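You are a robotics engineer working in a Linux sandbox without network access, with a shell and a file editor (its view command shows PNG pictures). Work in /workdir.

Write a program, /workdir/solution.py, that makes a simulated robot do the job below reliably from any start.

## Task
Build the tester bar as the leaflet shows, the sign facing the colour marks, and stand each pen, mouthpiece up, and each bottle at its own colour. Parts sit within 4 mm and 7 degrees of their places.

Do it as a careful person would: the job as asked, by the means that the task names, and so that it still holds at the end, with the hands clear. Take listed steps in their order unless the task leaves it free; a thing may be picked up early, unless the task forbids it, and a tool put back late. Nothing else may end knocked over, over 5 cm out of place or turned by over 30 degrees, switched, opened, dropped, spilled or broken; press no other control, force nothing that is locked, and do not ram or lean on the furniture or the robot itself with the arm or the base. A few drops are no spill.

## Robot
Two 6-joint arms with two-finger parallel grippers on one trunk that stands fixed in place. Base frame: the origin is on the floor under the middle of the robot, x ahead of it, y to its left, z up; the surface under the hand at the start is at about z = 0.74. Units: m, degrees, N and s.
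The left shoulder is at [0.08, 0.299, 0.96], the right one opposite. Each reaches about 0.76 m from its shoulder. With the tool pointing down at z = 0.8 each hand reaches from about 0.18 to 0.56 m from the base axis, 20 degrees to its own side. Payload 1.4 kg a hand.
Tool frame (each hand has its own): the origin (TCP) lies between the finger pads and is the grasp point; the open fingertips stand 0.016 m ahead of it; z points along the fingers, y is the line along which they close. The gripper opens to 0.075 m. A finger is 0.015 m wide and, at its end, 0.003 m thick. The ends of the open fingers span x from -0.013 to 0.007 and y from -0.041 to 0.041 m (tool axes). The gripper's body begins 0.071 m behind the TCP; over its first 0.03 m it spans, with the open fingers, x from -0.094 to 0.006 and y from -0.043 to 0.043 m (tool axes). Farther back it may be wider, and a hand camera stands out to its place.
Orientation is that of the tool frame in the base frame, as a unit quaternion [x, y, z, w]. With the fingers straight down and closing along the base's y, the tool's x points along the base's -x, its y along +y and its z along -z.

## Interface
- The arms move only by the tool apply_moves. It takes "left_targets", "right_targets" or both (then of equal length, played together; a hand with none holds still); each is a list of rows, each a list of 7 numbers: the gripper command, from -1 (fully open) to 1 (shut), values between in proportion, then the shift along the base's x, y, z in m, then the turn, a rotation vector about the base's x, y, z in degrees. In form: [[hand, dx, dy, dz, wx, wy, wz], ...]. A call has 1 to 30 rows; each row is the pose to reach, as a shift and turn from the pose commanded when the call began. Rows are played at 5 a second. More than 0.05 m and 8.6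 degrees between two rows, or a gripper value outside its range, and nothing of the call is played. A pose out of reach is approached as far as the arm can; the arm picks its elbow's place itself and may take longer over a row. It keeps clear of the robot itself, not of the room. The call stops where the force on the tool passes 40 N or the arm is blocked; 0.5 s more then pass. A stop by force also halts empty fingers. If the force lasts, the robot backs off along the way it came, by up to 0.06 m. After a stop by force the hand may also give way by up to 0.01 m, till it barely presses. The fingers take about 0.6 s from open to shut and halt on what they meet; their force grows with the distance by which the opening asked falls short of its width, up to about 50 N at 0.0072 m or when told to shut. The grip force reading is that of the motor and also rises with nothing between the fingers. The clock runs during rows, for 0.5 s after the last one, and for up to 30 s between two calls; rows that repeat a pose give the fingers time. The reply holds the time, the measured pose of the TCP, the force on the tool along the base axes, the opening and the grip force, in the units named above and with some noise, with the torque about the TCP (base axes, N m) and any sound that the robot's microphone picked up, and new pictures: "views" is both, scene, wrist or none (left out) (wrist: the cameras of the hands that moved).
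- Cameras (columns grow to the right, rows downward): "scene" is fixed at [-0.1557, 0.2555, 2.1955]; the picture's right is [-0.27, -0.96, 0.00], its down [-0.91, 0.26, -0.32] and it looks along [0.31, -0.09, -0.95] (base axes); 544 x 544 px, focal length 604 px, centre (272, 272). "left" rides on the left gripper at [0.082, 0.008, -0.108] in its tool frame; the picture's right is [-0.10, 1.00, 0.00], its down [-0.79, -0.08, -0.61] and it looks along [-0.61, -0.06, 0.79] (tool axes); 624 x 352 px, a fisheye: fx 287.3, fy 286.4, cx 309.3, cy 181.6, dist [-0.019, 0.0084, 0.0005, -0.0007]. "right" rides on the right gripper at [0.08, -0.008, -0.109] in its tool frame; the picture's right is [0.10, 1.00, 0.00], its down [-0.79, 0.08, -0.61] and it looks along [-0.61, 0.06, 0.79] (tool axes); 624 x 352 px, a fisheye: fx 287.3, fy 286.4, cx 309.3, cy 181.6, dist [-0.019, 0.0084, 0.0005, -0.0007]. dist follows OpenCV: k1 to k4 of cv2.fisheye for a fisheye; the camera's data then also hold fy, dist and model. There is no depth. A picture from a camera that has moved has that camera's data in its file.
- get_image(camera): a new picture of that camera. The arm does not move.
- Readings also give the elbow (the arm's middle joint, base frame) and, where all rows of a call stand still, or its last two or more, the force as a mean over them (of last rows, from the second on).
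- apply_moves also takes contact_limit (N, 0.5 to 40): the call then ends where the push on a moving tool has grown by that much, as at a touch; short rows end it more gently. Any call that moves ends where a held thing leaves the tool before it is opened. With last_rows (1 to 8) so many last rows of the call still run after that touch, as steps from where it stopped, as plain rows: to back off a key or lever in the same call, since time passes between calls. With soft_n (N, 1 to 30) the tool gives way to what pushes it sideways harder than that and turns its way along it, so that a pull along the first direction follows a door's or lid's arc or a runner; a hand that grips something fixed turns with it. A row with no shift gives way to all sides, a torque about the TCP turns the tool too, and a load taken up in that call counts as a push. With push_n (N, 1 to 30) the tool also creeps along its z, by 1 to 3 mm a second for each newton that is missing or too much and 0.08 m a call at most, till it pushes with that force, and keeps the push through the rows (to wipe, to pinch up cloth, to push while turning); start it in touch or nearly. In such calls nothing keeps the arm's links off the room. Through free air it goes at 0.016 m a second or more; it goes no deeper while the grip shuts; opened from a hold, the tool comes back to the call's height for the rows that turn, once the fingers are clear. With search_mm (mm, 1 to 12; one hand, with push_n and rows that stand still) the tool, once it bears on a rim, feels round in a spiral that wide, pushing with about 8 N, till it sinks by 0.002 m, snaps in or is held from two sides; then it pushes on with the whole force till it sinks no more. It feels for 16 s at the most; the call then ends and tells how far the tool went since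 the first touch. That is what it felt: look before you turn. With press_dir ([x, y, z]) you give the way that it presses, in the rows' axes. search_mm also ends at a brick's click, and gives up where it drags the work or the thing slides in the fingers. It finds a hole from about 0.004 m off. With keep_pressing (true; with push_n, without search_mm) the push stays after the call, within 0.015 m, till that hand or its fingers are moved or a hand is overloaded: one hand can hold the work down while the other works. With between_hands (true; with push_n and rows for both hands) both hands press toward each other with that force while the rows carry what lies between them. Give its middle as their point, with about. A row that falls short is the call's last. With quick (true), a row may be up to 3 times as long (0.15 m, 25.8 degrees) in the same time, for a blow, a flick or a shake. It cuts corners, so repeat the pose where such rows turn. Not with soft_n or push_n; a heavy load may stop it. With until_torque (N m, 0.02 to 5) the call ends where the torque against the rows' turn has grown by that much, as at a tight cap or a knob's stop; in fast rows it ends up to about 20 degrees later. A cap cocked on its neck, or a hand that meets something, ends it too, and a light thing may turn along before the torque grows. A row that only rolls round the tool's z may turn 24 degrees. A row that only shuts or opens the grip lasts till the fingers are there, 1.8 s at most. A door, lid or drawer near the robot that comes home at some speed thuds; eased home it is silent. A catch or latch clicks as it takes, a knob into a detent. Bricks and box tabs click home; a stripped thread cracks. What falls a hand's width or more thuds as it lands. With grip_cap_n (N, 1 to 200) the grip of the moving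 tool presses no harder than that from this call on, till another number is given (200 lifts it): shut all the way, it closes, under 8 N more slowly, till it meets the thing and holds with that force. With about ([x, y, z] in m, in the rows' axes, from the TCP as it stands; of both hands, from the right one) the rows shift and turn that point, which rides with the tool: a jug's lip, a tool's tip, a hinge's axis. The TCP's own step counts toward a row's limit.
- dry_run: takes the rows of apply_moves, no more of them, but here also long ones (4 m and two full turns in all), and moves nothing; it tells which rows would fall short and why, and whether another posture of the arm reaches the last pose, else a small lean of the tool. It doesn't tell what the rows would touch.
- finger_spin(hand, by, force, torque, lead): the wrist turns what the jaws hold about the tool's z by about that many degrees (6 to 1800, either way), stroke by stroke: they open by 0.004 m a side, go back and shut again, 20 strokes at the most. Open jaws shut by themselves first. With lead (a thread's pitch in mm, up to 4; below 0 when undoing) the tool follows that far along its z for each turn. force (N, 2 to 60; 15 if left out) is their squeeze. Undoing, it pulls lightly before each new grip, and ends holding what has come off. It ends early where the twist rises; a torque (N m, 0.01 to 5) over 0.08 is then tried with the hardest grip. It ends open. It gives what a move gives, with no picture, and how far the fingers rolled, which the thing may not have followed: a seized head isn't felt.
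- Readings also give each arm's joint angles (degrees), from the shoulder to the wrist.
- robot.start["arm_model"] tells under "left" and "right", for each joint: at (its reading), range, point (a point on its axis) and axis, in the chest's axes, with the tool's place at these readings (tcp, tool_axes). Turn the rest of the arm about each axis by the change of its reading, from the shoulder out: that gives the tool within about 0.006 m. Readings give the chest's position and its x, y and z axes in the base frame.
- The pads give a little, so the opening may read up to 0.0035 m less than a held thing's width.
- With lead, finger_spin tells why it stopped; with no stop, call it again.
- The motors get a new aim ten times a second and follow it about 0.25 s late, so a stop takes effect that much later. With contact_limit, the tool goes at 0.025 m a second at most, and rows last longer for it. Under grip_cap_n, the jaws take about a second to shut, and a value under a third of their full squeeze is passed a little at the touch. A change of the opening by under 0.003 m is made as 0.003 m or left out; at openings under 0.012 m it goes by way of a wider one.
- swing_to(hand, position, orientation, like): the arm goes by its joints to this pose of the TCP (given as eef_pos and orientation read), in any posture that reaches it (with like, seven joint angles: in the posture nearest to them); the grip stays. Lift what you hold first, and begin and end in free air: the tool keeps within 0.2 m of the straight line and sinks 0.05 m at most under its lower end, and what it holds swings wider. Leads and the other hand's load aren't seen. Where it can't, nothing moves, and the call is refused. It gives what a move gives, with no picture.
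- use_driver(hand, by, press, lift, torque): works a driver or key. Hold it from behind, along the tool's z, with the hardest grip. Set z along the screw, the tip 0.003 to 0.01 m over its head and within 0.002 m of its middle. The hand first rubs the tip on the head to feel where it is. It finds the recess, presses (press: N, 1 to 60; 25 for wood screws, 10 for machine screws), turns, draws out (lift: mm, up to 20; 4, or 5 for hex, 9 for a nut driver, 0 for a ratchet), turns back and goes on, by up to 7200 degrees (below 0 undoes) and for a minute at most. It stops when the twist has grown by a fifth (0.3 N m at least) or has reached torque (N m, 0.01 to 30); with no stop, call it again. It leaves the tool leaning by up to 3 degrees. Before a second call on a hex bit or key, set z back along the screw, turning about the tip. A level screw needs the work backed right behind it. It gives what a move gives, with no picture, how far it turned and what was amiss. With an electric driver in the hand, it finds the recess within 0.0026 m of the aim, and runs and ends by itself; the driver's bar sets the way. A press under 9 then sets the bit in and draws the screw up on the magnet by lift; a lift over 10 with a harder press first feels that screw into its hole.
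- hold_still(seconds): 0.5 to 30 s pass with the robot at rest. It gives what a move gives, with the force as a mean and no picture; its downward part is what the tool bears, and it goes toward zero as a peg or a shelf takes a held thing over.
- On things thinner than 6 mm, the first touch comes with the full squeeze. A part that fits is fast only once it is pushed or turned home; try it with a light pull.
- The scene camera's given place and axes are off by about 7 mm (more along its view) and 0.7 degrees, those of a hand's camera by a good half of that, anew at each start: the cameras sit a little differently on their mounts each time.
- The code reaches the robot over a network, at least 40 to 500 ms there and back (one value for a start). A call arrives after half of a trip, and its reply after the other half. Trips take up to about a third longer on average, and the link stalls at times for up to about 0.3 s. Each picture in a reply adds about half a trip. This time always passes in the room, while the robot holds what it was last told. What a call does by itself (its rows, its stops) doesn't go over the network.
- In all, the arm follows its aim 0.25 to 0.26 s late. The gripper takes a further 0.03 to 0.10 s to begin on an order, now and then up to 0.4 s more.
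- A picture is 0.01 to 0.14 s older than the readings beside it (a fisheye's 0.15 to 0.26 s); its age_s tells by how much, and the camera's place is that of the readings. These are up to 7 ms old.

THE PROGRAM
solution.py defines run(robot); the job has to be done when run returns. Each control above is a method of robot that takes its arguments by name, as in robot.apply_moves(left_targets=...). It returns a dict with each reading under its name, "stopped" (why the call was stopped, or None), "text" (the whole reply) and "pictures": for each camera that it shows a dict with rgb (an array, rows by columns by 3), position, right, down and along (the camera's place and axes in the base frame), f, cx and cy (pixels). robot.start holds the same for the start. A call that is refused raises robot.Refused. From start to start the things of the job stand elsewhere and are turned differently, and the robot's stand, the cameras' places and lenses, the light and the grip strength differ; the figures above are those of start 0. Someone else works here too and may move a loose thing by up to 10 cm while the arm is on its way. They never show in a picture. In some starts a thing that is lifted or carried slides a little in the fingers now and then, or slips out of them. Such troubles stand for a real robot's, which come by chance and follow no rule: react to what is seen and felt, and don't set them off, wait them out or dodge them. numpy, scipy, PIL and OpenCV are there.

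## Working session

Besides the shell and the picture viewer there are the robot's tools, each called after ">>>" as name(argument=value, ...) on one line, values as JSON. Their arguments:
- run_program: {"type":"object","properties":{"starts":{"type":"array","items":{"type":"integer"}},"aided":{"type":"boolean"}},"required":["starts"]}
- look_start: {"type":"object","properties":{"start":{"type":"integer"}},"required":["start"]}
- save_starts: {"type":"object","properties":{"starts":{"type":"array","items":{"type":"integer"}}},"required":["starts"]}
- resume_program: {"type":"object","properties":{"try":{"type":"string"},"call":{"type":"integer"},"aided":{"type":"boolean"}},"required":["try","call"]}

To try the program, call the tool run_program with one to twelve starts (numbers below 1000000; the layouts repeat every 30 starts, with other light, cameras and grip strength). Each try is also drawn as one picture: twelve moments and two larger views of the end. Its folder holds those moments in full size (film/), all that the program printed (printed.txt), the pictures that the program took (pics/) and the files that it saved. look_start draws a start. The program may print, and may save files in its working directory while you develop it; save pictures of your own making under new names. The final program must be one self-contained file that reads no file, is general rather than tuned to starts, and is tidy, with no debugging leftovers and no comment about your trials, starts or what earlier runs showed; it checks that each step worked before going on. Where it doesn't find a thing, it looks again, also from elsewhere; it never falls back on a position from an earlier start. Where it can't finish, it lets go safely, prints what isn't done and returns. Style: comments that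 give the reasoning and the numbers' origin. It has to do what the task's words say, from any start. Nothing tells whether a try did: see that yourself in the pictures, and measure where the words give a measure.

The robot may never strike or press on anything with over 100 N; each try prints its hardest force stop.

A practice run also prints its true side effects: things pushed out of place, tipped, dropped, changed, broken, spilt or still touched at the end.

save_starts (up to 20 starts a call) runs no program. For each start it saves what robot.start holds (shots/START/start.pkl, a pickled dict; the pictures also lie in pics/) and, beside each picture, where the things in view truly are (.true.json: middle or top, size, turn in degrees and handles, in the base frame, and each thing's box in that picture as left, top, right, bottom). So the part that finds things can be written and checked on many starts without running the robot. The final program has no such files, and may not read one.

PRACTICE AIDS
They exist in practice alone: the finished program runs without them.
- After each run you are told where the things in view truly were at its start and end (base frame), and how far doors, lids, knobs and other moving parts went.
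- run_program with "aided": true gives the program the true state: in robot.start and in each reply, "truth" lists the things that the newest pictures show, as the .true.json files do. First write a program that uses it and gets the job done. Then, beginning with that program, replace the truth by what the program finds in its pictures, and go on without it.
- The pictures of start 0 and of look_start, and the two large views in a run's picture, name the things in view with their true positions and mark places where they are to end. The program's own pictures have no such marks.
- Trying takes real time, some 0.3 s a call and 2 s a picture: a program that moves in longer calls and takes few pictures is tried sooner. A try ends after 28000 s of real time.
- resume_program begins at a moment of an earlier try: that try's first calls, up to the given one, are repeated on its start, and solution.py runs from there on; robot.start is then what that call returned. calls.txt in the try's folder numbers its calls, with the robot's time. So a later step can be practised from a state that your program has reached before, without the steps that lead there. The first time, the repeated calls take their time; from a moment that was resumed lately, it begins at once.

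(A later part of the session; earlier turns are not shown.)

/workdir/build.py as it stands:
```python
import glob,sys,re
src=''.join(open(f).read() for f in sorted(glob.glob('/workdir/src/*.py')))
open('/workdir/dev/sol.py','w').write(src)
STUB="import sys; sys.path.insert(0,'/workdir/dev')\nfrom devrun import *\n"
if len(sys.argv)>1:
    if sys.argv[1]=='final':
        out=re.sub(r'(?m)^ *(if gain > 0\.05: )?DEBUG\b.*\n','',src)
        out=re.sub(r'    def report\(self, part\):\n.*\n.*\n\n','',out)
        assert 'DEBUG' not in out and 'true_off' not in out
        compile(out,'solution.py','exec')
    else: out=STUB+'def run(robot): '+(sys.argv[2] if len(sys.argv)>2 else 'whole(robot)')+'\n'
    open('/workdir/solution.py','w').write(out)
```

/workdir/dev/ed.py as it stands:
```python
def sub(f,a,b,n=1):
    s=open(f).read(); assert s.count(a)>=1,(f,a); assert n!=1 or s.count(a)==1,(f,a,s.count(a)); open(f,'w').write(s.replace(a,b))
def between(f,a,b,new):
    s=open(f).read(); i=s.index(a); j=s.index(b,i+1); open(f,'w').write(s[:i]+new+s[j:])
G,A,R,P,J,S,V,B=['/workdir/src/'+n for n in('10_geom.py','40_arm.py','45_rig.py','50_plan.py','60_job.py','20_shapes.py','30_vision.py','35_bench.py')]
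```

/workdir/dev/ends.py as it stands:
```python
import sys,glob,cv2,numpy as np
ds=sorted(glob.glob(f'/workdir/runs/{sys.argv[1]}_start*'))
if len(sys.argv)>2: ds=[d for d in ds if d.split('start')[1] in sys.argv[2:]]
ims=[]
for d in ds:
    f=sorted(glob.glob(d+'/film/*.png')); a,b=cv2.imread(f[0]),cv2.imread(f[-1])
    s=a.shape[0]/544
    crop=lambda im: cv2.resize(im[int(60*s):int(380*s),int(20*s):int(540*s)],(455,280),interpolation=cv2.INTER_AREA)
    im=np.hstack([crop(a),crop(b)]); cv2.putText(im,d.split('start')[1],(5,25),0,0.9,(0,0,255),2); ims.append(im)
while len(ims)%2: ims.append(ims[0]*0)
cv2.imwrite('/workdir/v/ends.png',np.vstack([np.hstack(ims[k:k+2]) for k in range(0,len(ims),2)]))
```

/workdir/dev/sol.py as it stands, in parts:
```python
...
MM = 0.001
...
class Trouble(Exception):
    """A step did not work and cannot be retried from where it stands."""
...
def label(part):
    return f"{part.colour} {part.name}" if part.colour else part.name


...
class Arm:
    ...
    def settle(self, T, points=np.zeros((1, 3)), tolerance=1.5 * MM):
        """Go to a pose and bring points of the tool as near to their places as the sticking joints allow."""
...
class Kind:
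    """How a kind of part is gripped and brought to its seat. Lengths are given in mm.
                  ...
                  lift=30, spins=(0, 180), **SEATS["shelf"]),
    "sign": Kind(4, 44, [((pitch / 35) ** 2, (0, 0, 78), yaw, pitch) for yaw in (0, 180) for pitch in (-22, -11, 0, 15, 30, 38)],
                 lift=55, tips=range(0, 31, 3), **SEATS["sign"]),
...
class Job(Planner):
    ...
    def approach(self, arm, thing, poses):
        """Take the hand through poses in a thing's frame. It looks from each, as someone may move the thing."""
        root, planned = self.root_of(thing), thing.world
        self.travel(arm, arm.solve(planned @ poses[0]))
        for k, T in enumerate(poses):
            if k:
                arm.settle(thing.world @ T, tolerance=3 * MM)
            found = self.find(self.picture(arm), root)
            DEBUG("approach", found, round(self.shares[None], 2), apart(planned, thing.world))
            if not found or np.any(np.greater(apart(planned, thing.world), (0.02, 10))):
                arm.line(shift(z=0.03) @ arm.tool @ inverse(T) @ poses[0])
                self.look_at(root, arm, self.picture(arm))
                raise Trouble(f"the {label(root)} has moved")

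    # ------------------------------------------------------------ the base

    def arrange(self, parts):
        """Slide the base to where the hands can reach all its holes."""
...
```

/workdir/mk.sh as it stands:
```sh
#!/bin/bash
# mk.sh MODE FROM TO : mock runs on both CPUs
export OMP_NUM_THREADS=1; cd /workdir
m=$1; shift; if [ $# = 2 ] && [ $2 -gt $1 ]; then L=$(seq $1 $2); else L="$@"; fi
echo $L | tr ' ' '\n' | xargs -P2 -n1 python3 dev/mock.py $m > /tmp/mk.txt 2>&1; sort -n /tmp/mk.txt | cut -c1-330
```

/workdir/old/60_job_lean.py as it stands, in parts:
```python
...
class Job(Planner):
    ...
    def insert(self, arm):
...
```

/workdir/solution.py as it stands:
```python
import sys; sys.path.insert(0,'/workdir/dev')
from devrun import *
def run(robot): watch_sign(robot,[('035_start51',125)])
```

```bash
cd /workdir && ls -t dev/*.py | head -20; ls -t /tmp/*.py | head; sed -n 1,200p dev/mock.py
```

```text
dev/sol.py
dev/devrun.py
dev/replay.py
dev/pv.py
dev/ends.py
dev/unused.py
dev/ck.py
dev/cat.py
dev/a.py
dev/mock.py
dev/draw.py
dev/e3.py
dev/tpres.py
dev/tinsp.py
dev/troute.py
dev/tscene.py
dev/tbot.py
dev/tsweep.py
dev/tleaf.py
dev/tsurvey.py
/tmp/r62b.py
/tmp/r62.py
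/tmp/e3.py
/tmp/e2.py
/tmp/r64.py
/tmp/tsign.py
/tmp/t58.py
/tmp/e1.py
/tmp/a.py
/tmp/t1.py
"""kinematic stand-in for the robot: runs the whole logic without pictures.  mock.py MODE SEED..."""
import sys,io,traceback; sys.path.insert(0,'/workdir/dev')
from tplan import *
import sol
np.set_printoptions(precision=3,suppress=True,linewidth=200,legacy='1.25')
sol.DEBUG=lambda *a,**k:0; sol.FRICTION[:]=0; sol.STIFFNESS[:]=1e5
def send(arm,aims,pace=1,rest=1):
    J=arm.rig; aims=np.clip(aims,JOINT_MIN-STRETCH+.5,JOINT_MAX-.5); B=J.bench
    ob=[b for b in B.bodies() if B.table in b.lineage() and b not in J.legit]; O=J.obstacles(J.legit)
    for a,b in zip([arm.aim,*aims],aims):
        for q in np.linspace(a,b,int(np.abs(b-a).max()/4)+2)[1:]:
            p,r=arm.spheres(q,arm.grip); d=min((s.distance(p[ELBOW:])-r[ELBOW:]+.008*(r[ELBOW:]>0)).min() for s in BODY)
            if d<.013: raise Trouble('BODY')
            arm.aim=q; arm.joints.read(q); p,r=arm.spheres(arm.joints.angles,arm.width,arm.load)
            for body,(c,rad,v,h) in zip(ob,O):
                near=np.sum((p-c)**2,1)<(rad+r)**2
                if near.any() and (h.distance(apply(v,p[near]))-r[near]).min()<-.001: J.hit[J.doing+'>'+label(body)]+=1
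            if J.gap(arm,arm.joints.angles,J.other(arm).joints.angles)<-.012: J.hit[J.doing+'>arm']+=1
            if J.drop and arm.held is J.drop[0] and J.doing.startswith('put') and J.rng.random()<.2: J.let_fall(arm); raise Trouble('the hand is empty')
    arm.width=J.shut if arm.grip==0 else arm.grip+.008*(J.doing=='stroke')
    for link,frame in zip(arm.links,link_frames(arm.side,arm.joints.angles)[1:]): link.local=frame
Arm.send=send; Seating.observe=lambda s,w=True:s.job.watch.update([(s.part.name,bool(s.watcher))])
class Mock(Job):
    legit=(); doing='-'; shut=0; drop=None
    def call(s,name,**k): return dict(stopped=None,text='')
    def picture(s,arm=None): return None
    def true_off(s,p): return ''
    def free(s,r,gap):
        o=s.outline(r); oth=np.vstack([s.outline(x) for x in s.bench.standing() if x is not r])
        if any(x.hull.distance(apply(inverse(x.world),np.c_[o,np.full(len(o),.745)])).min()<0 for x in s.bench.standing() if x is not r): return False
        return cdist(o,oth).min()>gap and s.bench.over_table(r.middle[:2])>.02 and o[:,0].min()>.19
    def jiggle(s,r,d,a,gap=.025):
        W=r.world
        for _ in range(30):
            t=s.rng.uniform(0,6.3); m=d()*np.array([np.cos(t),np.sin(t)]); c=W[:2,3]+m
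            if r.name=='sign block' and c[0]>.67 or c[0]>.66 and r.name!='leaflet' or abs(c[1])>.57: continue
            s.bench.stand(r,shift(*m)@W@turn('z',s.rng.normal(0,a)),1,1)
            if s.free(r,gap): return m
        s.bench.stand(r,W,1,1)
    def find(s,p,root):
        s.shares=dict.fromkeys([None,*s.parts],1.)
        if root is s.mover and s.doing[:5] in('fetch','strok'): s.mover=None; s.log.append(f'moved {label(root)} {s.jiggle(root,lambda:s.rng.uniform(.03,.1),8)}')
        return True
    def locate(s,*a,**k): return 1.
    def edge_on(s,*a): return False
    def let_fall(s,arm):
        part=arm.held; s.drop=None; arm.held=None; at=part.middle[:2]; s.bench.lose(part); part.lost=False
        for k in range(200):
            rest=part.rests[-1 if part.name=='bottle' else s.rng.integers(len(part.rests))][0]
            s.bench.stand(part,flat(*at+s.rng.normal(0,.03+k*.001,2),s.rng.uniform(0,360),.74)@shift(*-apply(rest,part.centre)[:2])@rest,1,1)
            if s.free(part,.008): break
        s.log.append(f'fell {label(part)} {part.middle[:2]}')
    def within(s,tag,legit,f,*a):
        old=s.doing,s.legit; s.doing,s.legit=tag,legit
        try: return f(*a)
        finally: s.doing,s.legit=old
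    def fetch(s,part,plan): s.shut=kind_of(part).width; s.cost=max(s.cost,plan.cost); return s.within('fetch '+part.name,[part,part.parent],super().fetch,part,plan)
    def put(s,arm,*a): return s.within('put '+arm.held.name,[],super().put,arm,*a)
    def stroke(s,way):
        s.within('stroke',s.bench.family(s.bench.base),super().stroke,way); s.strokes+=1; s.jiggle(s.bench.base,lambda:s.rng.uniform(0,.01),2,.001)
    def lift_clear(s,arm): return s.within('lift',[s.bench.base,s.bench.shelf]+s.bench.panels+[s.source[0]],super().lift_clear,arm)
def lower(s,gates,f=Seating.lower): s.job.legit=[s.job.bench.base,s.job.bench.shelf,*s.job.bench.panels,s.part]; return f(s,gates)
Seating.lower=lower
def make(seed,mode):
    J,B=setup(seed%30,Mock); rng=J.rng=np.random.default_rng(seed); J.hit=collections.Counter(); J.watch=collections.Counter(); J.log=[]; J.strokes=0; J.cost=0
    for a in J.arms: a.joints.errors=np.r_[rng.normal(0,.7*OFFSET),np.zeros(6)]; a.joints.read(a.joints.readings)
    B.table.local=shift(*rng.normal(0,.008,2))@B.table.local
    for r in B.roots[1:]: J.jiggle(r,lambda:rng.uniform(0,.02),4)
    J.mover=B.roots[1+rng.choice(10,p=[.3,.12,.12,.13,.13]+[.04]*5)] if 'm' in mode and rng.random()<.8 else None
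    if 'd' in mode: J.drop=[rng.choice([p for p in J.parts if p is not B.sign])]
    for a in J.arms: J.park(a)
    return J
def play(seed,mode):
    t=time.time(); out=io.StringIO(); J=make(seed,mode)
    with contextlib.redirect_stdout(out):
        try: J.work()
        except Exception: print('CRASH',traceback.format_exc()[-400:])
    tr=collections.Counter(l for l in out.getvalue().split('\n') if l and 'has moved' not in l and 'is empty' not in l)
    blind=sorted({k[0] for k in J.watch if not k[1]})
    if not J.inspected: J.robot=None; pickle.dump(J,open(f'/tmp/mock{seed}.pkl','wb'))
    print(seed,'ok' if J.inspected else 'FAIL',f'{time.time()-t:.0f}s st{J.strokes} c{J.cost:.0f}',*J.log,dict(tr) or '',dict(J.hit) or '',*(['blind']+blind if blind else []),flush=True); return J
if __name__=='__main__':
    for seed in sys.argv[2:]: play(int(seed),sys.argv[1])
```

```bash
cd /workdir && cat /tmp/tsign.py; python3 - <<'E'
import sys; sys.path.insert(0,'dev')
from ed import *
sub(J,'''                raise Trouble(f"the {label(root)} has moved")

    # ------------------------------------------------------------ the base
''','''                raise Trouble(f"the {label(root)} has moved")
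        arm.settle(thing.world @ poses[-1], tolerance=3 * MM)  # from here on the fingers have no room for a correction

    # ------------------------------------------------------------ the base
''')
sub(P,'"sign": Kind(4, 44,','"sign": Kind(4, 50,')
E
python3 build.py; OMP_NUM_THREADS=1 timeout 500 python3 /tmp/tsign.py
```

```text
import sys; sys.path.insert(0,'/workdir/dev')
from tplan import *
np.set_printoptions(precision=1,suppress=True,linewidth=200,legacy='1.25')
kind=KINDS['sign']
def margin(arm,T):
    "mm by which the pose can go outward before line() refuses"
    out=unit(np.r_[T[:2,3]-shoulder(arm.side)[:2],0])
    return next((d for d in range(-30,80) if joint_room(arm.solve(shift(*out*d*MM)@T))<-4),80)
for s in range(30):
    P,B=setup(s); plan=P.choose(B.sign)
    if not plan.arm: print(s,'none'); continue
    tip=kind.picks[plan.pick][1]
    if tip>9: print(s,B.sign.middle[:2].round(3)*1000,round(yaw_of(B.sign.world)),'cost %.1f'%plan.cost,'grasp',plan.grasp,'tip',tip,[margin(plan.arm,B.sign.world@T) for T in kind.pick_poses[plan.grasp,plan.pick]])
P,B=setup(2); blk=B.sign.parent
for dx in (0,.01,.02,.03,.04):
    B.stand(blk,flat(.66+dx,.551,-96,.74),1,1); plan=P.choose(B.sign)
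    print(dx,plan.arm and ('cost %.1f'%plan.cost,plan.grasp,kind.picks[plan.pick][1],[margin(plan.arm,B.sign.world@T) for T in kind.pick_poses[plan.grasp,plan.pick]]))
2 [660. 551.] -96 cost 5.0 grasp 11 tip 21 [40, 24, 12, 33, 41]
12 [640. 234.] -91 cost 2.7 grasp 8 tip 15 [17, 18, 17, 29, 30]
13 [613. 519.] -89 cost 2.5 grasp 1 tip 12 [14, 15, 14, 22, 20]
21 [640. 539.] -94 cost 3.9 grasp 0 tip 15 [24, 18, 12, 25, 28]
27 [654. 466.] -74 cost 4.2 grasp 2 tip 24 [32, 23, 16, 43, 54]
0 ('cost 5.0', 11, 21, [40, 24, 12, 33, 41])
0.01 ('cost 5.5', 11, 24, [44, 26, 13, 38, 48])
0.02 ('cost 6.0', 11, 27, [48, 27, 13, 42, 56])
0.03 ('cost 6.5', 11, 30, [52, 28, 13, 46, 63])
0.04 None
```

```bash
cd /workdir && ./mk.sh m 32 57 51 42 && python3 build.py final && python3 dev/unused.py && cp solution.py sol_037.py
```

```text
32 ok 112s st1 c6  
42 ok 41s st1 c3  
51 ok 68s st1 c5 moved base [-0.05  0.02]  
57 ok 47s st1 c4 moved base [-0.03 -0.03]  
unused run [2298]
local unused try_at 1433 ['shares']
[]
```

>>> run_program(starts=[68,69,70,71,72,73,74,75,76,77,78,79])

```text
start 68: the program ran to its end; ended at 1302 s after 592 calls; force stops 0; side effects: none; picture: runs/037_start68/film.png
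truly, at the start (base frame, m): tester bar base middle [0.464, 0.089, 0.751], turned -13.0 degrees; side panel middle [0.415, 0.401, 0.79], turned -108.0 degrees; side panel middle [0.396, 0.344, 0.79], turned -108.0 degrees; pen shelf middle [0.246, 0.401, 0.757], turned -92.0 degrees; sign middle [0.568, 0.4, 0.79], turned -67.0 degrees; brown tester pen middle [0.553, -0.207, 0.81], turned 72.0 degrees; tobacco tester bottle middle [0.539, -0.308, 0.771], turned -173.0 degrees; green tester pen middle [0.594, -0.078, 0.81], turned 72.0 degrees; menthol tester bottle middle [0.218, -0.06, 0.771], turned -10.0 degrees; yellow tester pen middle [0.539, -0.249, 0.81], turned 72.0 degrees; vanilla tester bottle middle [0.445, -0.066, 0.771], turned -28.0 degrees; red tester pen middle [0.581, -0.121, 0.81], turned 72.0 degrees; cherry tester bottle middle [0.227, -0.219, 0.771], turned -154.0 degrees; blue tester pen middle [0.567, -0.164, 0.81], turned 72.0 degrees; blueberry tester bottle middle [0.399, -0.051, 0.771], turned 133.0 degrees; pen block middle [0.567, -0.164, 0.754], turned -108.0 degrees
truly, at the end (base frame, m): tester bar base middle [0.389, 0.129, 0.751], turned -35.0 degrees; side panel middle [0.31, 0.211, 0.791], turned -35.0 degrees; side panel middle [0.494, 0.083, 0.791], turned -35.0 degrees; pen shelf middle [0.395, 0.137, 0.812], turned 145.0 degrees; sign middle [0.414, 0.165, 0.845], turned -35.0 degrees; brown tester pen middle [0.33, 0.183, 0.819], turned 157.0 degrees; tobacco tester bottle middle [0.305, 0.148, 0.782], turned -120.0 degrees; green tester pen middle [0.362, 0.161, 0.819], turned 145.0 degrees; menthol tester bottle middle [0.338, 0.125, 0.782], turned -75.0 degrees; yellow tester pen middle [0.395, 0.137, 0.819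], turned 120.0 degrees; vanilla tester bottle middle [0.371, 0.102, 0.782], turned -8.0 degrees; red tester pen middle [0.427, 0.114, 0.819], turned 157.0 degrees; cherry tester bottle middle [0.403, 0.08, 0.782], turned 12.0 degrees; blue tester pen middle [0.46, 0.092, 0.819], turned 167.0 degrees; blueberry tester bottle middle [0.437, 0.058, 0.782], turned 151.0 degrees; shelf rest middle [0.246, 0.401, 0.747], turned -92.0 degrees
the right arm stopped: a row fell short
the red bottle has moved
all parts are in their places

start 69: the program ran to its end; ended at 1015 s after 530 calls; force stops 0; side effects: none; picture: runs/037_start69/film.png
truly, at the start (base frame, m): tester bar base middle [0.505, 0.099, 0.751], turned 68.0 degrees; side panel middle [0.404, 0.418, 0.79], turned -66.0 degrees; side panel middle [0.428, 0.363, 0.79], turned -66.0 degrees; pen shelf middle [0.298, 0.389, 0.757], turned -81.0 degrees; sign middle [0.577, 0.43, 0.79], turned -100.0 degrees; brown tester pen middle [0.52, -0.254, 0.81], turned 67.0 degrees; tobacco tester bottle middle [0.269, -0.266, 0.771], turned 115.0 degrees; green tester pen middle [0.572, -0.129, 0.81], turned 67.0 degrees; menthol tester bottle middle [0.299, -0.135, 0.771], turned 77.0 degrees; yellow tester pen middle [0.503, -0.296, 0.81], turned 67.0 degrees; vanilla tester bottle middle [0.363, -0.089, 0.771], turned -166.0 degrees; red tester pen middle [0.555, -0.171, 0.81], turned 67.0 degrees; cherry tester bottle middle [0.348, -0.134, 0.771], turned 137.0 degrees; blue tester pen middle [0.538, -0.213, 0.81], turned 67.0 degrees; blueberry tester bottle middle [0.407, -0.137, 0.771], turned 13.0 degrees; shelf rest middle [0.298, 0.389, 0.747], turned -81.0 degrees
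truly, at the end (base frame, m): tester bar base middle [0.344, 0.135, 0.751], turned -30.0 degrees; side panel middle [0.258, 0.21, 0.791], turned -30.0 degrees; side panel middle [0.452, 0.098, 0.791], turned -30.0 degrees; pen shelf middle [0.349, 0.144, 0.812], turned 150.0 degrees; sign middle [0.366, 0.173, 0.845], turned -30.0 degrees; brown tester pen middle [0.28, 0.183, 0.819], turned 151.0 degrees; tobacco tester bottle middle [0.259, 0.148, 0.782], turned 103.0 degrees; green tester pen middle [0.314, 0.163, 0.819], turned 161.0 degrees; menthol tester bottle middle [0.293, 0.127, 0.782], turned 78.0 degrees; yellow tester pen middle [0.349, 0.143, 0.819], turned 126.0 degrees; vanilla tester bottle middle [0.328, 0.108, 0.782], turned -142.0 degrees; red tester pen middle [0.383, 0.123, 0.819], turned 162.0 degrees; cherry tester bottle middle [0.362, 0.087, 0.782], turned 149.0 degrees; blue tester pen middle [0.418, 0.103, 0.819], turned 162.0 degrees; blueberry tester bottle middle [0.397, 0.067, 0.782], turned 49.0 degrees; shelf rest middle [0.298, 0.388, 0.747], turned -81.0 degrees
all parts are in their places

start 70: the program ran to its end; ended at 1063 s after 552 calls; force stops 0; side effects: none; picture: runs/037_start70/film.png
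truly, at the start (base frame, m): tester bar base middle [0.394, 0.227, 0.751], turned 15.0 degrees; side panel middle [0.388, 0.561, 0.79], turned -68.0 degrees; side panel middle [0.41, 0.505, 0.79], turned -68.0 degrees; pen shelf middle [0.282, 0.52, 0.757], turned -91.0 degrees; sign middle [0.531, 0.544, 0.79], turned -90.0 degrees; brown tester pen middle [0.538, -0.114, 0.81], turned 96.0 degrees; tobacco tester bottle middle [0.394, -0.122, 0.771], turned 50.0 degrees; green tester pen middle [0.523, 0.021, 0.81], turned 96.0 degrees; menthol tester bottle middle [0.352, 0.0, 0.771], turned 28.0 degrees; yellow tester pen middle [0.543, -0.158, 0.81], turned 96.0 degrees; vanilla tester bottle middle [0.479, 0.08, 0.771], turned 118.0 degrees; red tester pen middle [0.528, -0.024, 0.81], turned 96.0 degrees; cherry tester bottle middle [0.29, -0.028, 0.771], turned -166.0 degrees; blue tester pen middle [0.533, -0.069, 0.81], turned 96.0 degrees; blueberry tester bottle middle [0.437, -0.02, 0.771], turned 108.0 degrees; shelf rest middle [0.282, 0.52, 0.747], turned -91.0 degrees
truly, at the end (base frame, m): tester bar base middle [0.354, 0.205, 0.751], turned -30.0 degrees; side panel middle [0.268, 0.28, 0.791], turned -30.0 degrees; side panel middle [0.461, 0.167, 0.791], turned -30.0 degrees; pen shelf middle [0.359, 0.214, 0.812], turned 150.0 degrees; sign middle [0.376, 0.242, 0.845], turned -30.0 degrees; brown tester pen middle [0.29, 0.253, 0.819], turned 162.0 degrees; tobacco tester bottle middle [0.268, 0.218, 0.782], turned 86.0 degrees; green tester pen middle [0.324, 0.234, 0.819], turned 161.0 degrees; menthol tester bottle middle [0.303, 0.198, 0.782], turned 39.0 degrees; yellow tester pen middle [0.359, 0.214, 0.819], turned 138.0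 degrees; vanilla tester bottle middle [0.337, 0.177, 0.782], turned 142.0 degrees; red tester pen middle [0.393, 0.193, 0.819], turned 161.0 degrees; cherry tester bottle middle [0.372, 0.158, 0.782], turned -166.0 degrees; blue tester pen middle [0.427, 0.173, 0.819], turned 161.0 degrees; blueberry tester bottle middle [0.406, 0.137, 0.782], turned 132.0 degrees; shelf rest middle [0.282, 0.52, 0.747], turned -91.0 degrees
all parts are in their places

start 71: the program ran to its end; ended at 227 s after 46 calls; force stops 0; side effects: none; picture: runs/037_start71/film.png
truly, at the start (base frame, m): tester bar base middle [0.463, 0.141, 0.751], turned 12.0 degrees; side panel middle [0.388, 0.438, 0.79], turned -76.0 degrees; side panel middle [0.402, 0.38, 0.79], turned -76.0 degrees; pen shelf middle [0.232, 0.336, 0.757], turned -87.0 degrees; sign middle [0.494, 0.399, 0.79], turned -82.0 degrees; brown tester pen middle [0.503, -0.192, 0.81], turned 88.0 degrees; tobacco tester bottle middle [0.45, -0.263, 0.771], turned -178.0 degrees; green tester pen middle [0.507, -0.057, 0.81], turned 88.0 degrees; menthol tester bottle middle [0.306, -0.074, 0.771], turned -177.0 degrees; yellow tester pen middle [0.501, -0.237, 0.81], turned 88.0 degrees; vanilla tester bottle middle [0.427, 0.005, 0.771], turned -78.0 degrees; red tester pen middle [0.505, -0.102, 0.81], turned 88.0 degrees; cherry tester bottle middle [0.221, -0.189, 0.771], turned 20.0 degrees; blue tester pen middle [0.504, -0.147, 0.81], turned 88.0 degrees; blueberry tester bottle middle [0.381, -0.184, 0.771], turned 174.0 degrees; shelf rest middle [0.232, 0.336, 0.747], turned -87.0 degrees
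truly, at the end (base frame, m): tester bar base middle [0.422, 0.16, 0.751], turned -39.0 degrees; side panel middle [0.388, 0.438, 0.79], turned -76.0 degrees; side panel middle [0.402, 0.38, 0.79], turned -76.0 degrees; pen shelf middle [0.232, 0.336, 0.757], turned -87.0 degrees; sign middle [0.494, 0.399, 0.79], turned -82.0 degrees; brown tester pen middle [0.503, -0.192, 0.81], turned 88.0 degrees; tobacco tester bottle middle [0.45, -0.263, 0.771], turned -178.0 degrees; green tester pen middle [0.507, -0.057, 0.81], turned 88.0 degrees; menthol tester bottle middle [0.306, -0.074, 0.771], turned -177.0 degrees; yellow tester pen middle [0.501, -0.237, 0.81], turned 88.0 degrees; vanilla tester bottle middle [0.427, 0.005, 0.771], turned -78.0 degrees; red tester pen middle [0.505, -0.102, 0.81], turned 88.0 degrees; cherry tester bottle middle [0.221, -0.189, 0.771], turned 20.0 degrees; blue tester pen middle [0.504, -0.147, 0.81], turned 88.0 degrees; blueberry tester bottle middle [0.381, -0.184, 0.771], turned 174.0 degrees; shelf rest middle [0.232, 0.336, 0.747], turned -87.0 degrees
there is no place for the base from which all parts can be reached
there is no place for the base from which all parts can be reached
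there is no place for the base from which all parts can be reached
there is no place for the base from which all parts can be reached
there is no place for the base from which all parts can be reached
there is no place for the base from which all parts can be reached
there is no place for the base from which all parts can be reached
there is no place for the base from which all parts can be reached
there is no place for the base from which all parts can be reached
there is no place for the base from which all parts can be reached
there is no place for the base from which all parts can be reached
there is no place for the base from which all parts can be reached
not done: side panel, side panel, shelf, sign, green pen, red pen, blue pen, brown pen, yellow pen, blue bottle, red bottle, yellow bottle, green bottle, brown bottle

start 72: the program ran to its end; ended at 1485 s after 627 calls; force stops 0; side effects: none; picture: runs/037_start72/film.png
truly, at the start (base frame, m): tester bar base middle [0.524, 0.019, 0.751], turned -4.0 degrees; side panel middle [0.509, 0.373, 0.79], turned -108.0 degrees; side panel middle [0.49, 0.316, 0.79], turned -108.0 degrees; pen shelf middle [0.39, 0.383, 0.757], turned -87.0 degrees; sign middle [0.64, 0.234, 0.79], turned -91.0 degrees; brown tester pen middle [0.637, -0.284, 0.81], turned 100.0 degrees; tobacco tester bottle middle [0.522, -0.314, 0.771], turned 14.0 degrees; green tester pen middle [0.614, -0.151, 0.81], turned 100.0 degrees; menthol tester bottle middle [0.445, -0.114, 0.771], turned 122.0 degrees; yellow tester pen middle [0.645, -0.328, 0.81], turned 100.0 degrees; vanilla tester bottle middle [0.396, -0.089, 0.771], turned -102.0 degrees; red tester pen middle [0.622, -0.195, 0.81],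 turned 100.0 degrees; cherry tester bottle middle [0.44, -0.352, 0.771], turned -53.0 degrees; blue tester pen middle [0.629, -0.239, 0.81], turned 100.0 degrees; blueberry tester bottle middle [0.44, -0.174, 0.771], turned -55.0 degrees; pen block middle [0.629, -0.239, 0.754], turned -80.0 degrees
truly, at the end (base frame, m): tester bar base middle [0.366, 0.084, 0.751], turned -26.0 degrees; side panel middle [0.276, 0.154, 0.791], turned -26.0 degrees; side panel middle [0.477, 0.055, 0.791], turned -26.0 degrees; pen shelf middle [0.37, 0.094, 0.812], turned 154.0 degrees; sign middle [0.386, 0.124, 0.845], turned -26.0 degrees; brown tester pen middle [0.299, 0.129, 0.819], turned 166.0 degrees; tobacco tester bottle middle [0.281, 0.091, 0.782], turned 81.0 degrees; green tester pen middle [0.334, 0.111, 0.819], turned 166.0 degrees; menthol tester bottle middle [0.316, 0.073, 0.782], turned -67.0 degrees; yellow tester pen middle [0.37, 0.093, 0.819], turned 165.0 degrees; vanilla tester bottle middle [0.352, 0.055, 0.782], turned -69.0 degrees; red tester pen middle [0.406, 0.075, 0.819], turned 166.0 degrees; cherry tester bottle middle [0.387, 0.037, 0.782], turned 22.0 degrees; blue tester pen middle [0.442, 0.058, 0.819], turned 91.0 degrees; blueberry tester bottle middle [0.423, 0.02, 0.782], turned -24.0 degrees; shelf rest middle [0.39, 0.383, 0.747], turned -87.0 degrees
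the base has moved
the base has moved
there is no place for the base from which all parts can be reached
something holds the left hand back
the right arm stopped: stopped in row 16 (right hand): the held thing left the tool; the commanded pose is now the measured one
the blue pen has slipped out of the fingers
the green bottle has moved
the green bottle is not where it was
all parts are in their places

start 73: the program ran to its end; ended at 1177 s after 596 calls; force stops 0; side effects: none; picture: runs/037_start73/film.png
truly, at the start (base frame, m): tester bar base middle [0.501, 0.227, 0.751], turned -23.0 degrees; side panel middle [0.475, 0.479, 0.79], turned -106.0 degrees; side panel middle [0.459, 0.421, 0.79], turned -106.0 degrees; pen shelf middle [0.339, 0.543, 0.757], turned -108.0 degrees; sign middle [0.613, 0.519, 0.79], turned -89.0 degrees; brown tester pen middle [0.551, -0.052, 0.81], turned 110.0 degrees; tobacco tester bottle middle [0.504, -0.265, 0.771], turned -82.0 degrees; green tester pen middle [0.504, 0.075, 0.81], turned 110.0 degrees; menthol tester bottle middle [0.332, -0.053, 0.771], turned 85.0 degrees; yellow tester pen middle [0.567, -0.094, 0.81], turned 110.0 degrees; vanilla tester bottle middle [0.388, 0.021, 0.771], turned 14.0 degrees; red tester pen middle [0.52, 0.033, 0.81], turned 110.0 degrees; cherry tester bottle middle [0.327, -0.146, 0.771], turned 88.0 degrees; blue tester pen middle [0.535, -0.01, 0.81], turned 110.0 degrees; blueberry tester bottle middle [0.397, -0.075, 0.771], turned 76.0 degrees; pen block middle [0.535, -0.01, 0.754], turned -70.0 degrees
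truly, at the end (base frame, m): tester bar base middle [0.345, 0.213, 0.751], turned -15.0 degrees; side panel middle [0.242, 0.262, 0.791], turned -15.0 degrees; side panel middle [0.459, 0.205, 0.791], turned -15.0 degrees; pen shelf middle [0.348, 0.222, 0.812], turned 165.0 degrees; sign middle [0.356, 0.255, 0.845], turned -15.0 degrees; brown tester pen middle [0.27, 0.242, 0.819], turned 177.0 degrees; tobacco tester bottle middle [0.259, 0.201, 0.782], turned -9.0 degrees; green tester pen middle [0.308, 0.232, 0.819], turned 177.0 degrees; menthol tester bottle middle [0.298, 0.191, 0.782], turned 101.0 degrees; yellow tester pen middle [0.348, 0.222, 0.819], turned 164.0 degrees; vanilla tester bottle middle [0.337, 0.181, 0.782], turned 42.0 degrees; red tester pen middle [0.386, 0.212, 0.819], turned 177.0 degrees; cherry tester bottle middle [0.376, 0.172, 0.782], turned 103.0 degrees; blue tester pen middle [0.425, 0.201, 0.819], turned 177.0 degrees; blueberry tester bottle middle [0.414, 0.161, 0.782], turned 117.0 degrees; shelf rest middle [0.339, 0.543, 0.747], turned -108.0 degrees
all parts are in their places

start 74: the program ran to its end; ended at 979 s after 533 calls; force stops 0; side effects: none; picture: runs/037_start74/film.png
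truly, at the start (base frame, m): tester bar base middle [0.376, 0.156, 0.751], turned 99.0 degrees; side panel middle [0.42, 0.498, 0.79], turned -85.0 degrees; side panel middle [0.424, 0.439, 0.79], turned -85.0 degrees; pen shelf middle [0.271, 0.474, 0.757], turned -72.0 degrees; sign middle [0.565, 0.481, 0.79], turned -86.0 degrees; brown tester pen middle [0.55, -0.132, 0.81], turned 110.0 degrees; tobacco tester bottle middle [0.441, -0.278, 0.771], turned 86.0 degrees; green tester pen middle [0.503, -0.006, 0.81], turned 110.0 degrees; menthol tester bottle middle [0.315, -0.077, 0.771], turned 30.0 degrees; yellow tester pen middle [0.565, -0.175, 0.81], turned 110.0 degrees; vanilla tester bottle middle [0.377, -0.051, 0.771], turned 152.0 degrees; red tester pen middle [0.519, -0.048, 0.81], turned 110.0 degrees; cherry tester bottle middle [0.308, -0.141, 0.771], turned 11.0 degrees; blue tester pen middle [0.534, -0.09, 0.81], turned 110.0 degrees; blueberry tester bottle middle [0.383, -0.176, 0.771], turned -25.0 degrees; shelf rest middle [0.271, 0.474, 0.747], turned -72.0 degrees
truly, at the end (base frame, m): tester bar base middle [0.359, 0.16, 0.751], turned -27.0 degrees; side panel middle [0.269, 0.23, 0.791], turned -27.0 degrees; side panel middle [0.468, 0.127, 0.791], turned -27.0 degrees; pen shelf middle [0.363, 0.169, 0.812], turned 153.0 degrees; sign middle [0.379, 0.198, 0.845], turned -27.0 degrees; brown tester pen middle [0.292, 0.205, 0.819], turned 154.0 degrees; tobacco tester bottle middle [0.273, 0.169, 0.782], turned 149.0 degrees; green tester pen middle [0.327, 0.186, 0.82], turned 165.0 degrees; menthol tester bottle middle [0.308, 0.149, 0.782], turned 35.0 degrees; yellow tester pen middle [0.363, 0.169, 0.819], turned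 153.0 degrees; vanilla tester bottle middle [0.344, 0.131, 0.782], turned 177.0 degrees; red tester pen middle [0.399, 0.15, 0.819], turned 165.0 degrees; cherry tester bottle middle [0.379, 0.112, 0.782], turned 13.0 degrees; blue tester pen middle [0.434, 0.131, 0.819], turned 165.0 degrees; blueberry tester bottle middle [0.415, 0.094, 0.782], turned 14.0 degrees; shelf rest middle [0.271, 0.474, 0.747], turned -72.0 degrees
all parts are in their places

start 75: the program ran to its end; ended at 1052 s after 535 calls; force stops 0; side effects: none; picture: runs/037_start75/film.png
truly, at the start (base frame, m): tester bar base middle [0.464, 0.15, 0.751], turned -167.0 degrees; side panel middle [0.448, 0.403, 0.79], turned -72.0 degrees; side panel middle [0.466, 0.346, 0.79], turned -72.0 degrees; pen shelf middle [0.297, 0.457, 0.757], turned -89.0 degrees; sign middle [0.568, 0.484, 0.79], turned -76.0 degrees; brown tester pen middle [0.607, -0.153, 0.81], turned 102.0 degrees; tobacco tester bottle middle [0.443, -0.28, 0.771], turned 20.0 degrees; green tester pen middle [0.579, -0.021, 0.81], turned 102.0 degrees; menthol tester bottle middle [0.296, -0.081, 0.771], turned 84.0 degrees; yellow tester pen middle [0.616, -0.197, 0.81], turned 102.0 degrees; vanilla tester bottle middle [0.557, 0.033, 0.771], turned 94.0 degrees; red tester pen middle [0.589, -0.065, 0.81], turned 102.0 degrees; cherry tester bottle middle [0.308, -0.142, 0.771], turned 60.0 degrees; blue tester pen middle [0.598, -0.109, 0.81], turned 102.0 degrees; blueberry tester bottle middle [0.367, -0.032, 0.771], turned -148.0 degrees; panel block middle [0.457, 0.374, 0.749], turned -72.0 degrees
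truly, at the end (base frame, m): tester bar base middle [0.358, 0.148, 0.751], turned -32.0 degrees; side panel middle [0.274, 0.226, 0.791], turned -32.0 degrees; side panel middle [0.464, 0.107, 0.791], turned -32.0 degrees; pen shelf middle [0.363, 0.157, 0.812], turned 148.0 degrees; sign middle [0.38, 0.185, 0.845], turned -32.0 degrees; brown tester pen middle [0.295, 0.198, 0.819], turned 160.0 degrees; tobacco tester bottle middle [0.273, 0.163, 0.782], turned 77.0 degrees; green tester pen middle [0.329, 0.177, 0.819], turned 160.0 degrees; menthol tester bottle middle [0.307, 0.141, 0.782], turned 69.0 degrees; yellow tester pen middle [0.363, 0.156, 0.819], turned 148.0 degrees; vanilla tester bottle middle [0.341, 0.12, 0.782], turned 115.0 degrees; red tester pen middle [0.397, 0.135, 0.819], turned 160.0 degrees; cherry tester bottle middle [0.375, 0.099, 0.782], turned 58.0 degrees; blue tester pen middle [0.431, 0.114, 0.819], turned 160.0 degrees; blueberry tester bottle middle [0.408, 0.079, 0.782], turned -126.0 degrees; shelf rest middle [0.297, 0.457, 0.747], turned -89.0 degrees
the base has moved
all parts are in their places

start 76: the program ran to its end; ended at 1067 s after 560 calls; force stops 0; side effects: none; picture: runs/037_start76/film.png
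truly, at the start (base frame, m): tester bar base middle [0.394, 0.285, 0.751], turned -5.0 degrees; side panel middle [0.405, 0.53, 0.79], turned -62.0 degrees; side panel middle [0.434, 0.477, 0.79], turned -62.0 degrees; pen shelf middle [0.271, 0.538, 0.757], turned -107.0 degrees; sign middle [0.526, 0.536, 0.79], turned -87.0 degrees; brown tester pen middle [0.576, -0.092, 0.81], turned 115.0 degrees; tobacco tester bottle middle [0.357, -0.178, 0.771], turned 72.0 degrees; green tester pen middle [0.518, 0.03, 0.81], turned 115.0 degrees; menthol tester bottle middle [0.379, 0.018, 0.771], turned 158.0 degrees; yellow tester pen middle [0.595, -0.132, 0.81], turned 115.0 degrees; vanilla tester bottle middle [0.394, 0.119, 0.771], turned 61.0 degrees; red tester pen middle [0.538, -0.01, 0.81], turned 115.0 degrees; cherry tester bottle middle [0.256, 0.005, 0.771], turned -131.0 degrees; blue tester pen middle [0.557, -0.051, 0.81], turned 115.0 degrees; blueberry tester bottle middle [0.447, -0.028, 0.771], turned -77.0 degrees; panel block middle [0.419, 0.503, 0.749], turned -62.0 degrees
truly, at the end (base frame, m): tester bar base middle [0.37, 0.189, 0.751], turned -33.0 degrees; side panel middle [0.288, 0.268, 0.791], turned -33.0 degrees; side panel middle [0.476, 0.146, 0.791], turned -33.0 degrees; pen shelf middle [0.375, 0.198, 0.812], turned 147.0 degrees; sign middle [0.394, 0.225, 0.845], turned -33.0 degrees; brown tester pen middle [0.308, 0.24, 0.819], turned 159.0 degrees; tobacco tester bottle middle [0.285, 0.205, 0.782], turned 93.0 degrees; green tester pen middle [0.341, 0.218, 0.819], turned 159.0 degrees; menthol tester bottle middle [0.319, 0.184, 0.782], turned 168.0 degrees; yellow tester pen middle [0.375, 0.198, 0.819], turned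 159.0 degrees; vanilla tester bottle middle [0.352, 0.162, 0.782], turned 56.0 degrees; red tester pen middle [0.408, 0.175, 0.819], turned 160.0 degrees; cherry tester bottle middle [0.386, 0.14, 0.782], turned -146.0 degrees; blue tester pen middle [0.442, 0.153, 0.819], turned 159.0 degrees; blueberry tester bottle middle [0.419, 0.118, 0.782], turned -56.0 degrees; shelf rest middle [0.271, 0.538, 0.747], turned -107.0 degrees
all parts are in their places

start 77: the program ran to its end; ended at 1101 s after 541 calls; force stops 0; side effects: none; picture: runs/037_start77/film.png
truly, at the start (base frame, m): tester bar base middle [0.388, 0.11, 0.751], turned 105.0 degrees; side panel middle [0.473, 0.395, 0.79], turned -91.0 degrees; side panel middle [0.472, 0.335, 0.79], turned -91.0 degrees; pen shelf middle [0.38, 0.505, 0.757], turned -93.0 degrees; sign middle [0.588, 0.468, 0.79], turned -81.0 degrees; brown tester pen middle [0.579, -0.222, 0.81], turned 84.0 degrees; tobacco tester bottle middle [0.411, -0.278, 0.771], turned -18.0 degrees; green tester pen middle [0.594, -0.088, 0.81], turned 84.0 degrees; menthol tester bottle middle [0.284, -0.082, 0.771], turned 23.0 degrees; yellow tester pen middle [0.574, -0.267, 0.81], turned 84.0 degrees; vanilla tester bottle middle [0.613, 0.027, 0.771], turned 173.0 degrees; red tester pen middle [0.589, -0.133, 0.81], turned 84.0 degrees; cherry tester bottle middle [0.394, -0.143, 0.771], turned -75.0 degrees; blue tester pen middle [0.584, -0.177, 0.81], turned 84.0 degrees; blueberry tester bottle middle [0.507, -0.069, 0.771], turned -3.0 degrees; panel block middle [0.473, 0.365, 0.749], turned -91.0 degrees
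truly, at the end (base frame, m): tester bar base middle [0.372, 0.179, 0.751], turned -29.0 degrees; side panel middle [0.284, 0.252, 0.791], turned -29.0 degrees; side panel middle [0.481, 0.145, 0.791], turned -29.0 degrees; pen shelf middle [0.376, 0.188, 0.812], turned 151.0 degrees; sign middle [0.392, 0.218, 0.845], turned -29.0 degrees; brown tester pen middle [0.306, 0.226, 0.819], turned 164.0 degrees; tobacco tester bottle middle [0.286, 0.189, 0.782], turned 42.0 degrees; green tester pen middle [0.341, 0.207, 0.819], turned 163.0 degrees; menthol tester bottle middle [0.321, 0.17, 0.782], turned 13.0 degrees; yellow tester pen middle [0.376, 0.188, 0.819], turned 139.0 degrees; vanilla tester bottle middle [0.357, 0.152, 0.782], turned -162.0 degrees; red tester pen middle [0.411, 0.169, 0.819], turned 163.0 degrees; cherry tester bottle middle [0.392, 0.133, 0.782], turned -37.0 degrees; blue tester pen middle [0.447, 0.149, 0.819], turned 164.0 degrees; blueberry tester bottle middle [0.427, 0.113, 0.782], turned 35.0 degrees; shelf rest middle [0.379, 0.505, 0.747], turned -93.0 degrees
all parts are in their places

start 78: the program ran to its end; ended at 1107 s after 597 calls; force stops 0; side effects: none; picture: runs/037_start78/film.png
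truly, at the start (base frame, m): tester bar base middle [0.377, 0.093, 0.751], turned -153.0 degrees; side panel middle [0.413, 0.393, 0.79], turned -96.0 degrees; side panel middle [0.407, 0.334, 0.79], turned -96.0 degrees; pen shelf middle [0.281, 0.371, 0.757], turned -112.0 degrees; sign middle [0.576, 0.343, 0.79], turned -75.0 degrees; brown tester pen middle [0.508, -0.181, 0.81], turned 126.0 degrees; tobacco tester bottle middle [0.296, -0.378, 0.771], turned 114.0 degrees; green tester pen middle [0.428, -0.072, 0.81], turned 126.0 degrees; menthol tester bottle middle [0.27, -0.147, 0.771], turned -145.0 degrees; yellow tester pen middle [0.535, -0.218, 0.81], turned 126.0 degrees; vanilla tester bottle middle [0.301, -0.206, 0.771], turned -122.0 degrees; red tester pen middle [0.455, -0.109, 0.81], turned 126.0 degrees; cherry tester bottle middle [0.23, -0.237, 0.771], turned -149.0 degrees; blue tester pen middle [0.482, -0.145, 0.81], turned 126.0 degrees; blueberry tester bottle middle [0.347, -0.201, 0.771], turned 126.0 degrees; pen block middle [0.482, -0.145, 0.754], turned -54.0 degrees
truly, at the end (base frame, m): tester bar base middle [0.375, 0.113, 0.751], turned -42.0 degrees; side panel middle [0.307, 0.204, 0.791], turned -42.0 degrees; side panel middle [0.473, 0.054, 0.791], turned -42.0 degrees; pen shelf middle [0.382, 0.12, 0.812], turned 138.0 degrees; sign middle [0.405, 0.145, 0.845], turned -42.0 degrees; brown tester pen middle [0.322, 0.173, 0.819], turned 177.0 degrees; tobacco tester bottle middle [0.295, 0.143, 0.782], turned -151.0 degrees; green tester pen middle [0.352, 0.147, 0.819], turned 150.0 degrees; menthol tester bottle middle [0.324, 0.115, 0.782], turned -168.0 degrees; yellow tester pen middle [0.382, 0.119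, 0.819], turned 162.0 degrees; vanilla tester bottle middle [0.354, 0.09, 0.782], turned -133.0 degrees; red tester pen middle [0.411, 0.093, 0.819], turned 150.0 degrees; cherry tester bottle middle [0.383, 0.062, 0.782], turned 7.0 degrees; blue tester pen middle [0.441, 0.066, 0.819], turned 151.0 degrees; blueberry tester bottle middle [0.413, 0.035, 0.782], turned 127.0 degrees; shelf rest middle [0.281, 0.371, 0.747], turned -112.0 degrees
the red bottle does not go home
all parts are in their places

start 79: the program ran to its end; ended at 1236 s after 603 calls; force stops 0; side effects: none; picture: runs/037_start79/film.png
truly, at the start (base frame, m): tester bar base middle [0.351, 0.228, 0.751], turned 10.0 degrees; side panel middle [0.353, 0.526, 0.79], turned -84.0 degrees; side panel middle [0.359, 0.466, 0.79], turned -84.0 degrees; pen shelf middle [0.228, 0.46, 0.757], turned -99.0 degrees; sign middle [0.443, 0.468, 0.79], turned -92.0 degrees; brown tester pen middle [0.509, -0.124, 0.81], turned 104.0 degrees; tobacco tester bottle middle [0.399, -0.175, 0.771], turned -16.0 degrees; green tester pen middle [0.476, 0.007, 0.81], turned 104.0 degrees; menthol tester bottle middle [0.227, -0.146, 0.771], turned 7.0 degrees; yellow tester pen middle [0.52, -0.167, 0.81], turned 104.0 degrees; vanilla tester bottle middle [0.398, -0.07, 0.771], turned -87.0 degrees; red tester pen middle [0.487, -0.036, 0.81], turned 104.0 degrees; cherry tester bottle middle [0.393, -0.228, 0.771], turned -31.0 degrees; blue tester pen middle [0.498, -0.08, 0.81], turned 104.0 degrees; blueberry tester bottle middle [0.198, -0.068, 0.771], turned -151.0 degrees; shelf rest middle [0.228, 0.46, 0.747], turned -99.0 degrees
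truly, at the end (base frame, m): tester bar base middle [0.338, 0.215, 0.751], turned -26.0 degrees; side panel middle [0.247, 0.283, 0.791], turned -26.0 degrees; side panel middle [0.449, 0.187, 0.791], turned -25.0 degrees; pen shelf middle [0.342, 0.225, 0.812], turned 154.0 degrees; sign middle [0.357, 0.255, 0.845], turned -25.0 degrees; brown tester pen middle [0.27, 0.258, 0.819], turned 167.0 degrees; tobacco tester bottle middle [0.252, 0.22, 0.782], turned 35.0 degrees; green tester pen middle [0.306, 0.241, 0.819], turned 167.0 degrees; menthol tester bottle middle [0.288, 0.203, 0.782], turned -36.0 degrees; yellow tester pen middle [0.342, 0.224, 0.819], turned 155.0 degrees; vanilla tester bottle middle [0.325, 0.187, 0.782], turned -58.0 degrees; red tester pen middle [0.378, 0.207, 0.819], turned 167.0 degrees; cherry tester bottle middle [0.361, 0.169, 0.782], turned 22.0 degrees; blue tester pen middle [0.415, 0.189, 0.819], turned 167.0 degrees; blueberry tester bottle middle [0.397, 0.152, 0.782], turned -111.0 degrees; shelf rest middle [0.228, 0.46, 0.747], turned -99.0 degrees
all parts are in their places
```

```bash
cd /workdir; cat dev/replay.py; cat /tmp/t58.py; cat runs/037_start71/calls.txt | tr '\n' ';'; python3 dev/ends.py 037
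```

```text
"""a belief from the truth, calibrated on a clean run's own pictures"""
import sys; sys.path.insert(0,'/workdir/dev')
from ck import *
from tplan import LF
import ck as CK
sol.DEBUG=lambda *a,**k:0
def fresh(run):
    s=int(run.split('.')[1])
    class R: start=pickle.load(open(f'/workdir/shots/{s}/start.pkl','rb'))
    CK._S=R.start
    J=Job(R); B=J.bench; set_truth(B,s%30,mm=2); B.stand(B.leaflet,LF[s%30],5,2)
    for p,c in zip(B.pens,['green','red','blue','brown','yellow']): p.paint(c)
    for arm in J.arms: J.calibrate(arm,Picture(R.start['pictures'][arm.side],arm.camera))
    F=pics_of(run)
    for c,f in F.items():
        if c<14 and 'scene' not in f:
            p=load_pic(J,f); arm=J.arms['right' in f]
            if not arm.calibrated: J.calibrate(arm,p)
            print(c,[(label(r),J.find(p,r),round(J.shares[None],2)) for r in B.roots[1:] if J.in_view(p,r)])
    return J,F
def votes(J,p,thing):
    moves=[shift(*8*MM*np.array(way)@thing.world[:3,:3]) for way in ((1,0,0),(-1,0,0),(0,1,0),(0,-1,0))]
    return np.round([J.bench.vote(p,thing,m,J.hands) for m in moves],2)
import sys; sys.path.insert(0,'/workdir/dev')
from tplan import *
np.set_printoptions(precision=3,suppress=True,linewidth=200,legacy='1.25')
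P,B=setup(28)
print([(b.colour,b.world[:2,3]) for b in B.bottles])
B.stand(B.base,flat(.364,.075,-42,B.base.world[2,3]),1,1)
for p in [*B.panels,B.shelf,B.sign,*B.pens,B.bottles[4]]: p.parent,p.local=B.base,P.seat(p)
red=B.bottles[3]
for xy in [(0.213,-.254),(.205,-.254),(.22,-.254),(.213,-.264),(.213,-.244),(.284,-.291)]:
    B.stand(red,flat(*xy,0,.74),1,1)
    a=P.choose(red); b=P.choose(red,B.base.world@P.seat(red))
    print(xy,a.cost,a.grasp,'|',b.cost,b.grasp,b.put)
kind=KINDS['bottle']
for g in range(4):
  for arm in P.arms:
    q=arm.solve(kind.put_poses(B.base.world@P.seat(red)))[g]
    print(g,arm.side,strain(q).max(-1),[round(P.penalty(arm,x,kind.opening,P.obstacles([red])),1) for x in q])
1 6.2 s apply_moves;2 12.6 s apply_moves;3 12.7 s get_image;4 47.6 s apply_moves;5 47.8 s get_image;6 53.9 s apply_moves;7 54.0 s get_image;8 57.6 s apply_moves;9 57.8 s get_image;10 60.7 s apply_moves;11 60.8 s get_image;12 64.3 s apply_moves;13 64.4 s get_image;14 75.6 s apply_moves;15 79.3 s apply_moves;16 79.5 s get_image;17 82.3 s apply_moves;18 82.4 s get_image;19 84.5 s apply_moves;20 85.8 s apply_moves;21 87.1 s apply_moves;22 88.3 s apply_moves;23 89.3 s apply_moves;24 90.4 s apply_moves;25 91.4 s apply_moves;26 95.6 s apply_moves;27 99.9 s apply_moves;28 100.9 s apply_moves;29 101.7 s apply_moves;30 104.9 s apply_moves;31 105.1 s get_image;32 114.5 s hold_still;33 122.6 s hold_still;34 131.4 s hold_still;35 140.7 s hold_still;36 150.0 s hold_still;37 158.9 s hold_still;38 167.8 s hold_still;39 176.8 s hold_still;40 185.5 s hold_still;41 192.5 s hold_still;42 201.7 s hold_still;43 210.8 s hold_still;44 216.0 s apply_moves;45 220.8 s apply_moves;46 226.7 s apply_moves;
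```

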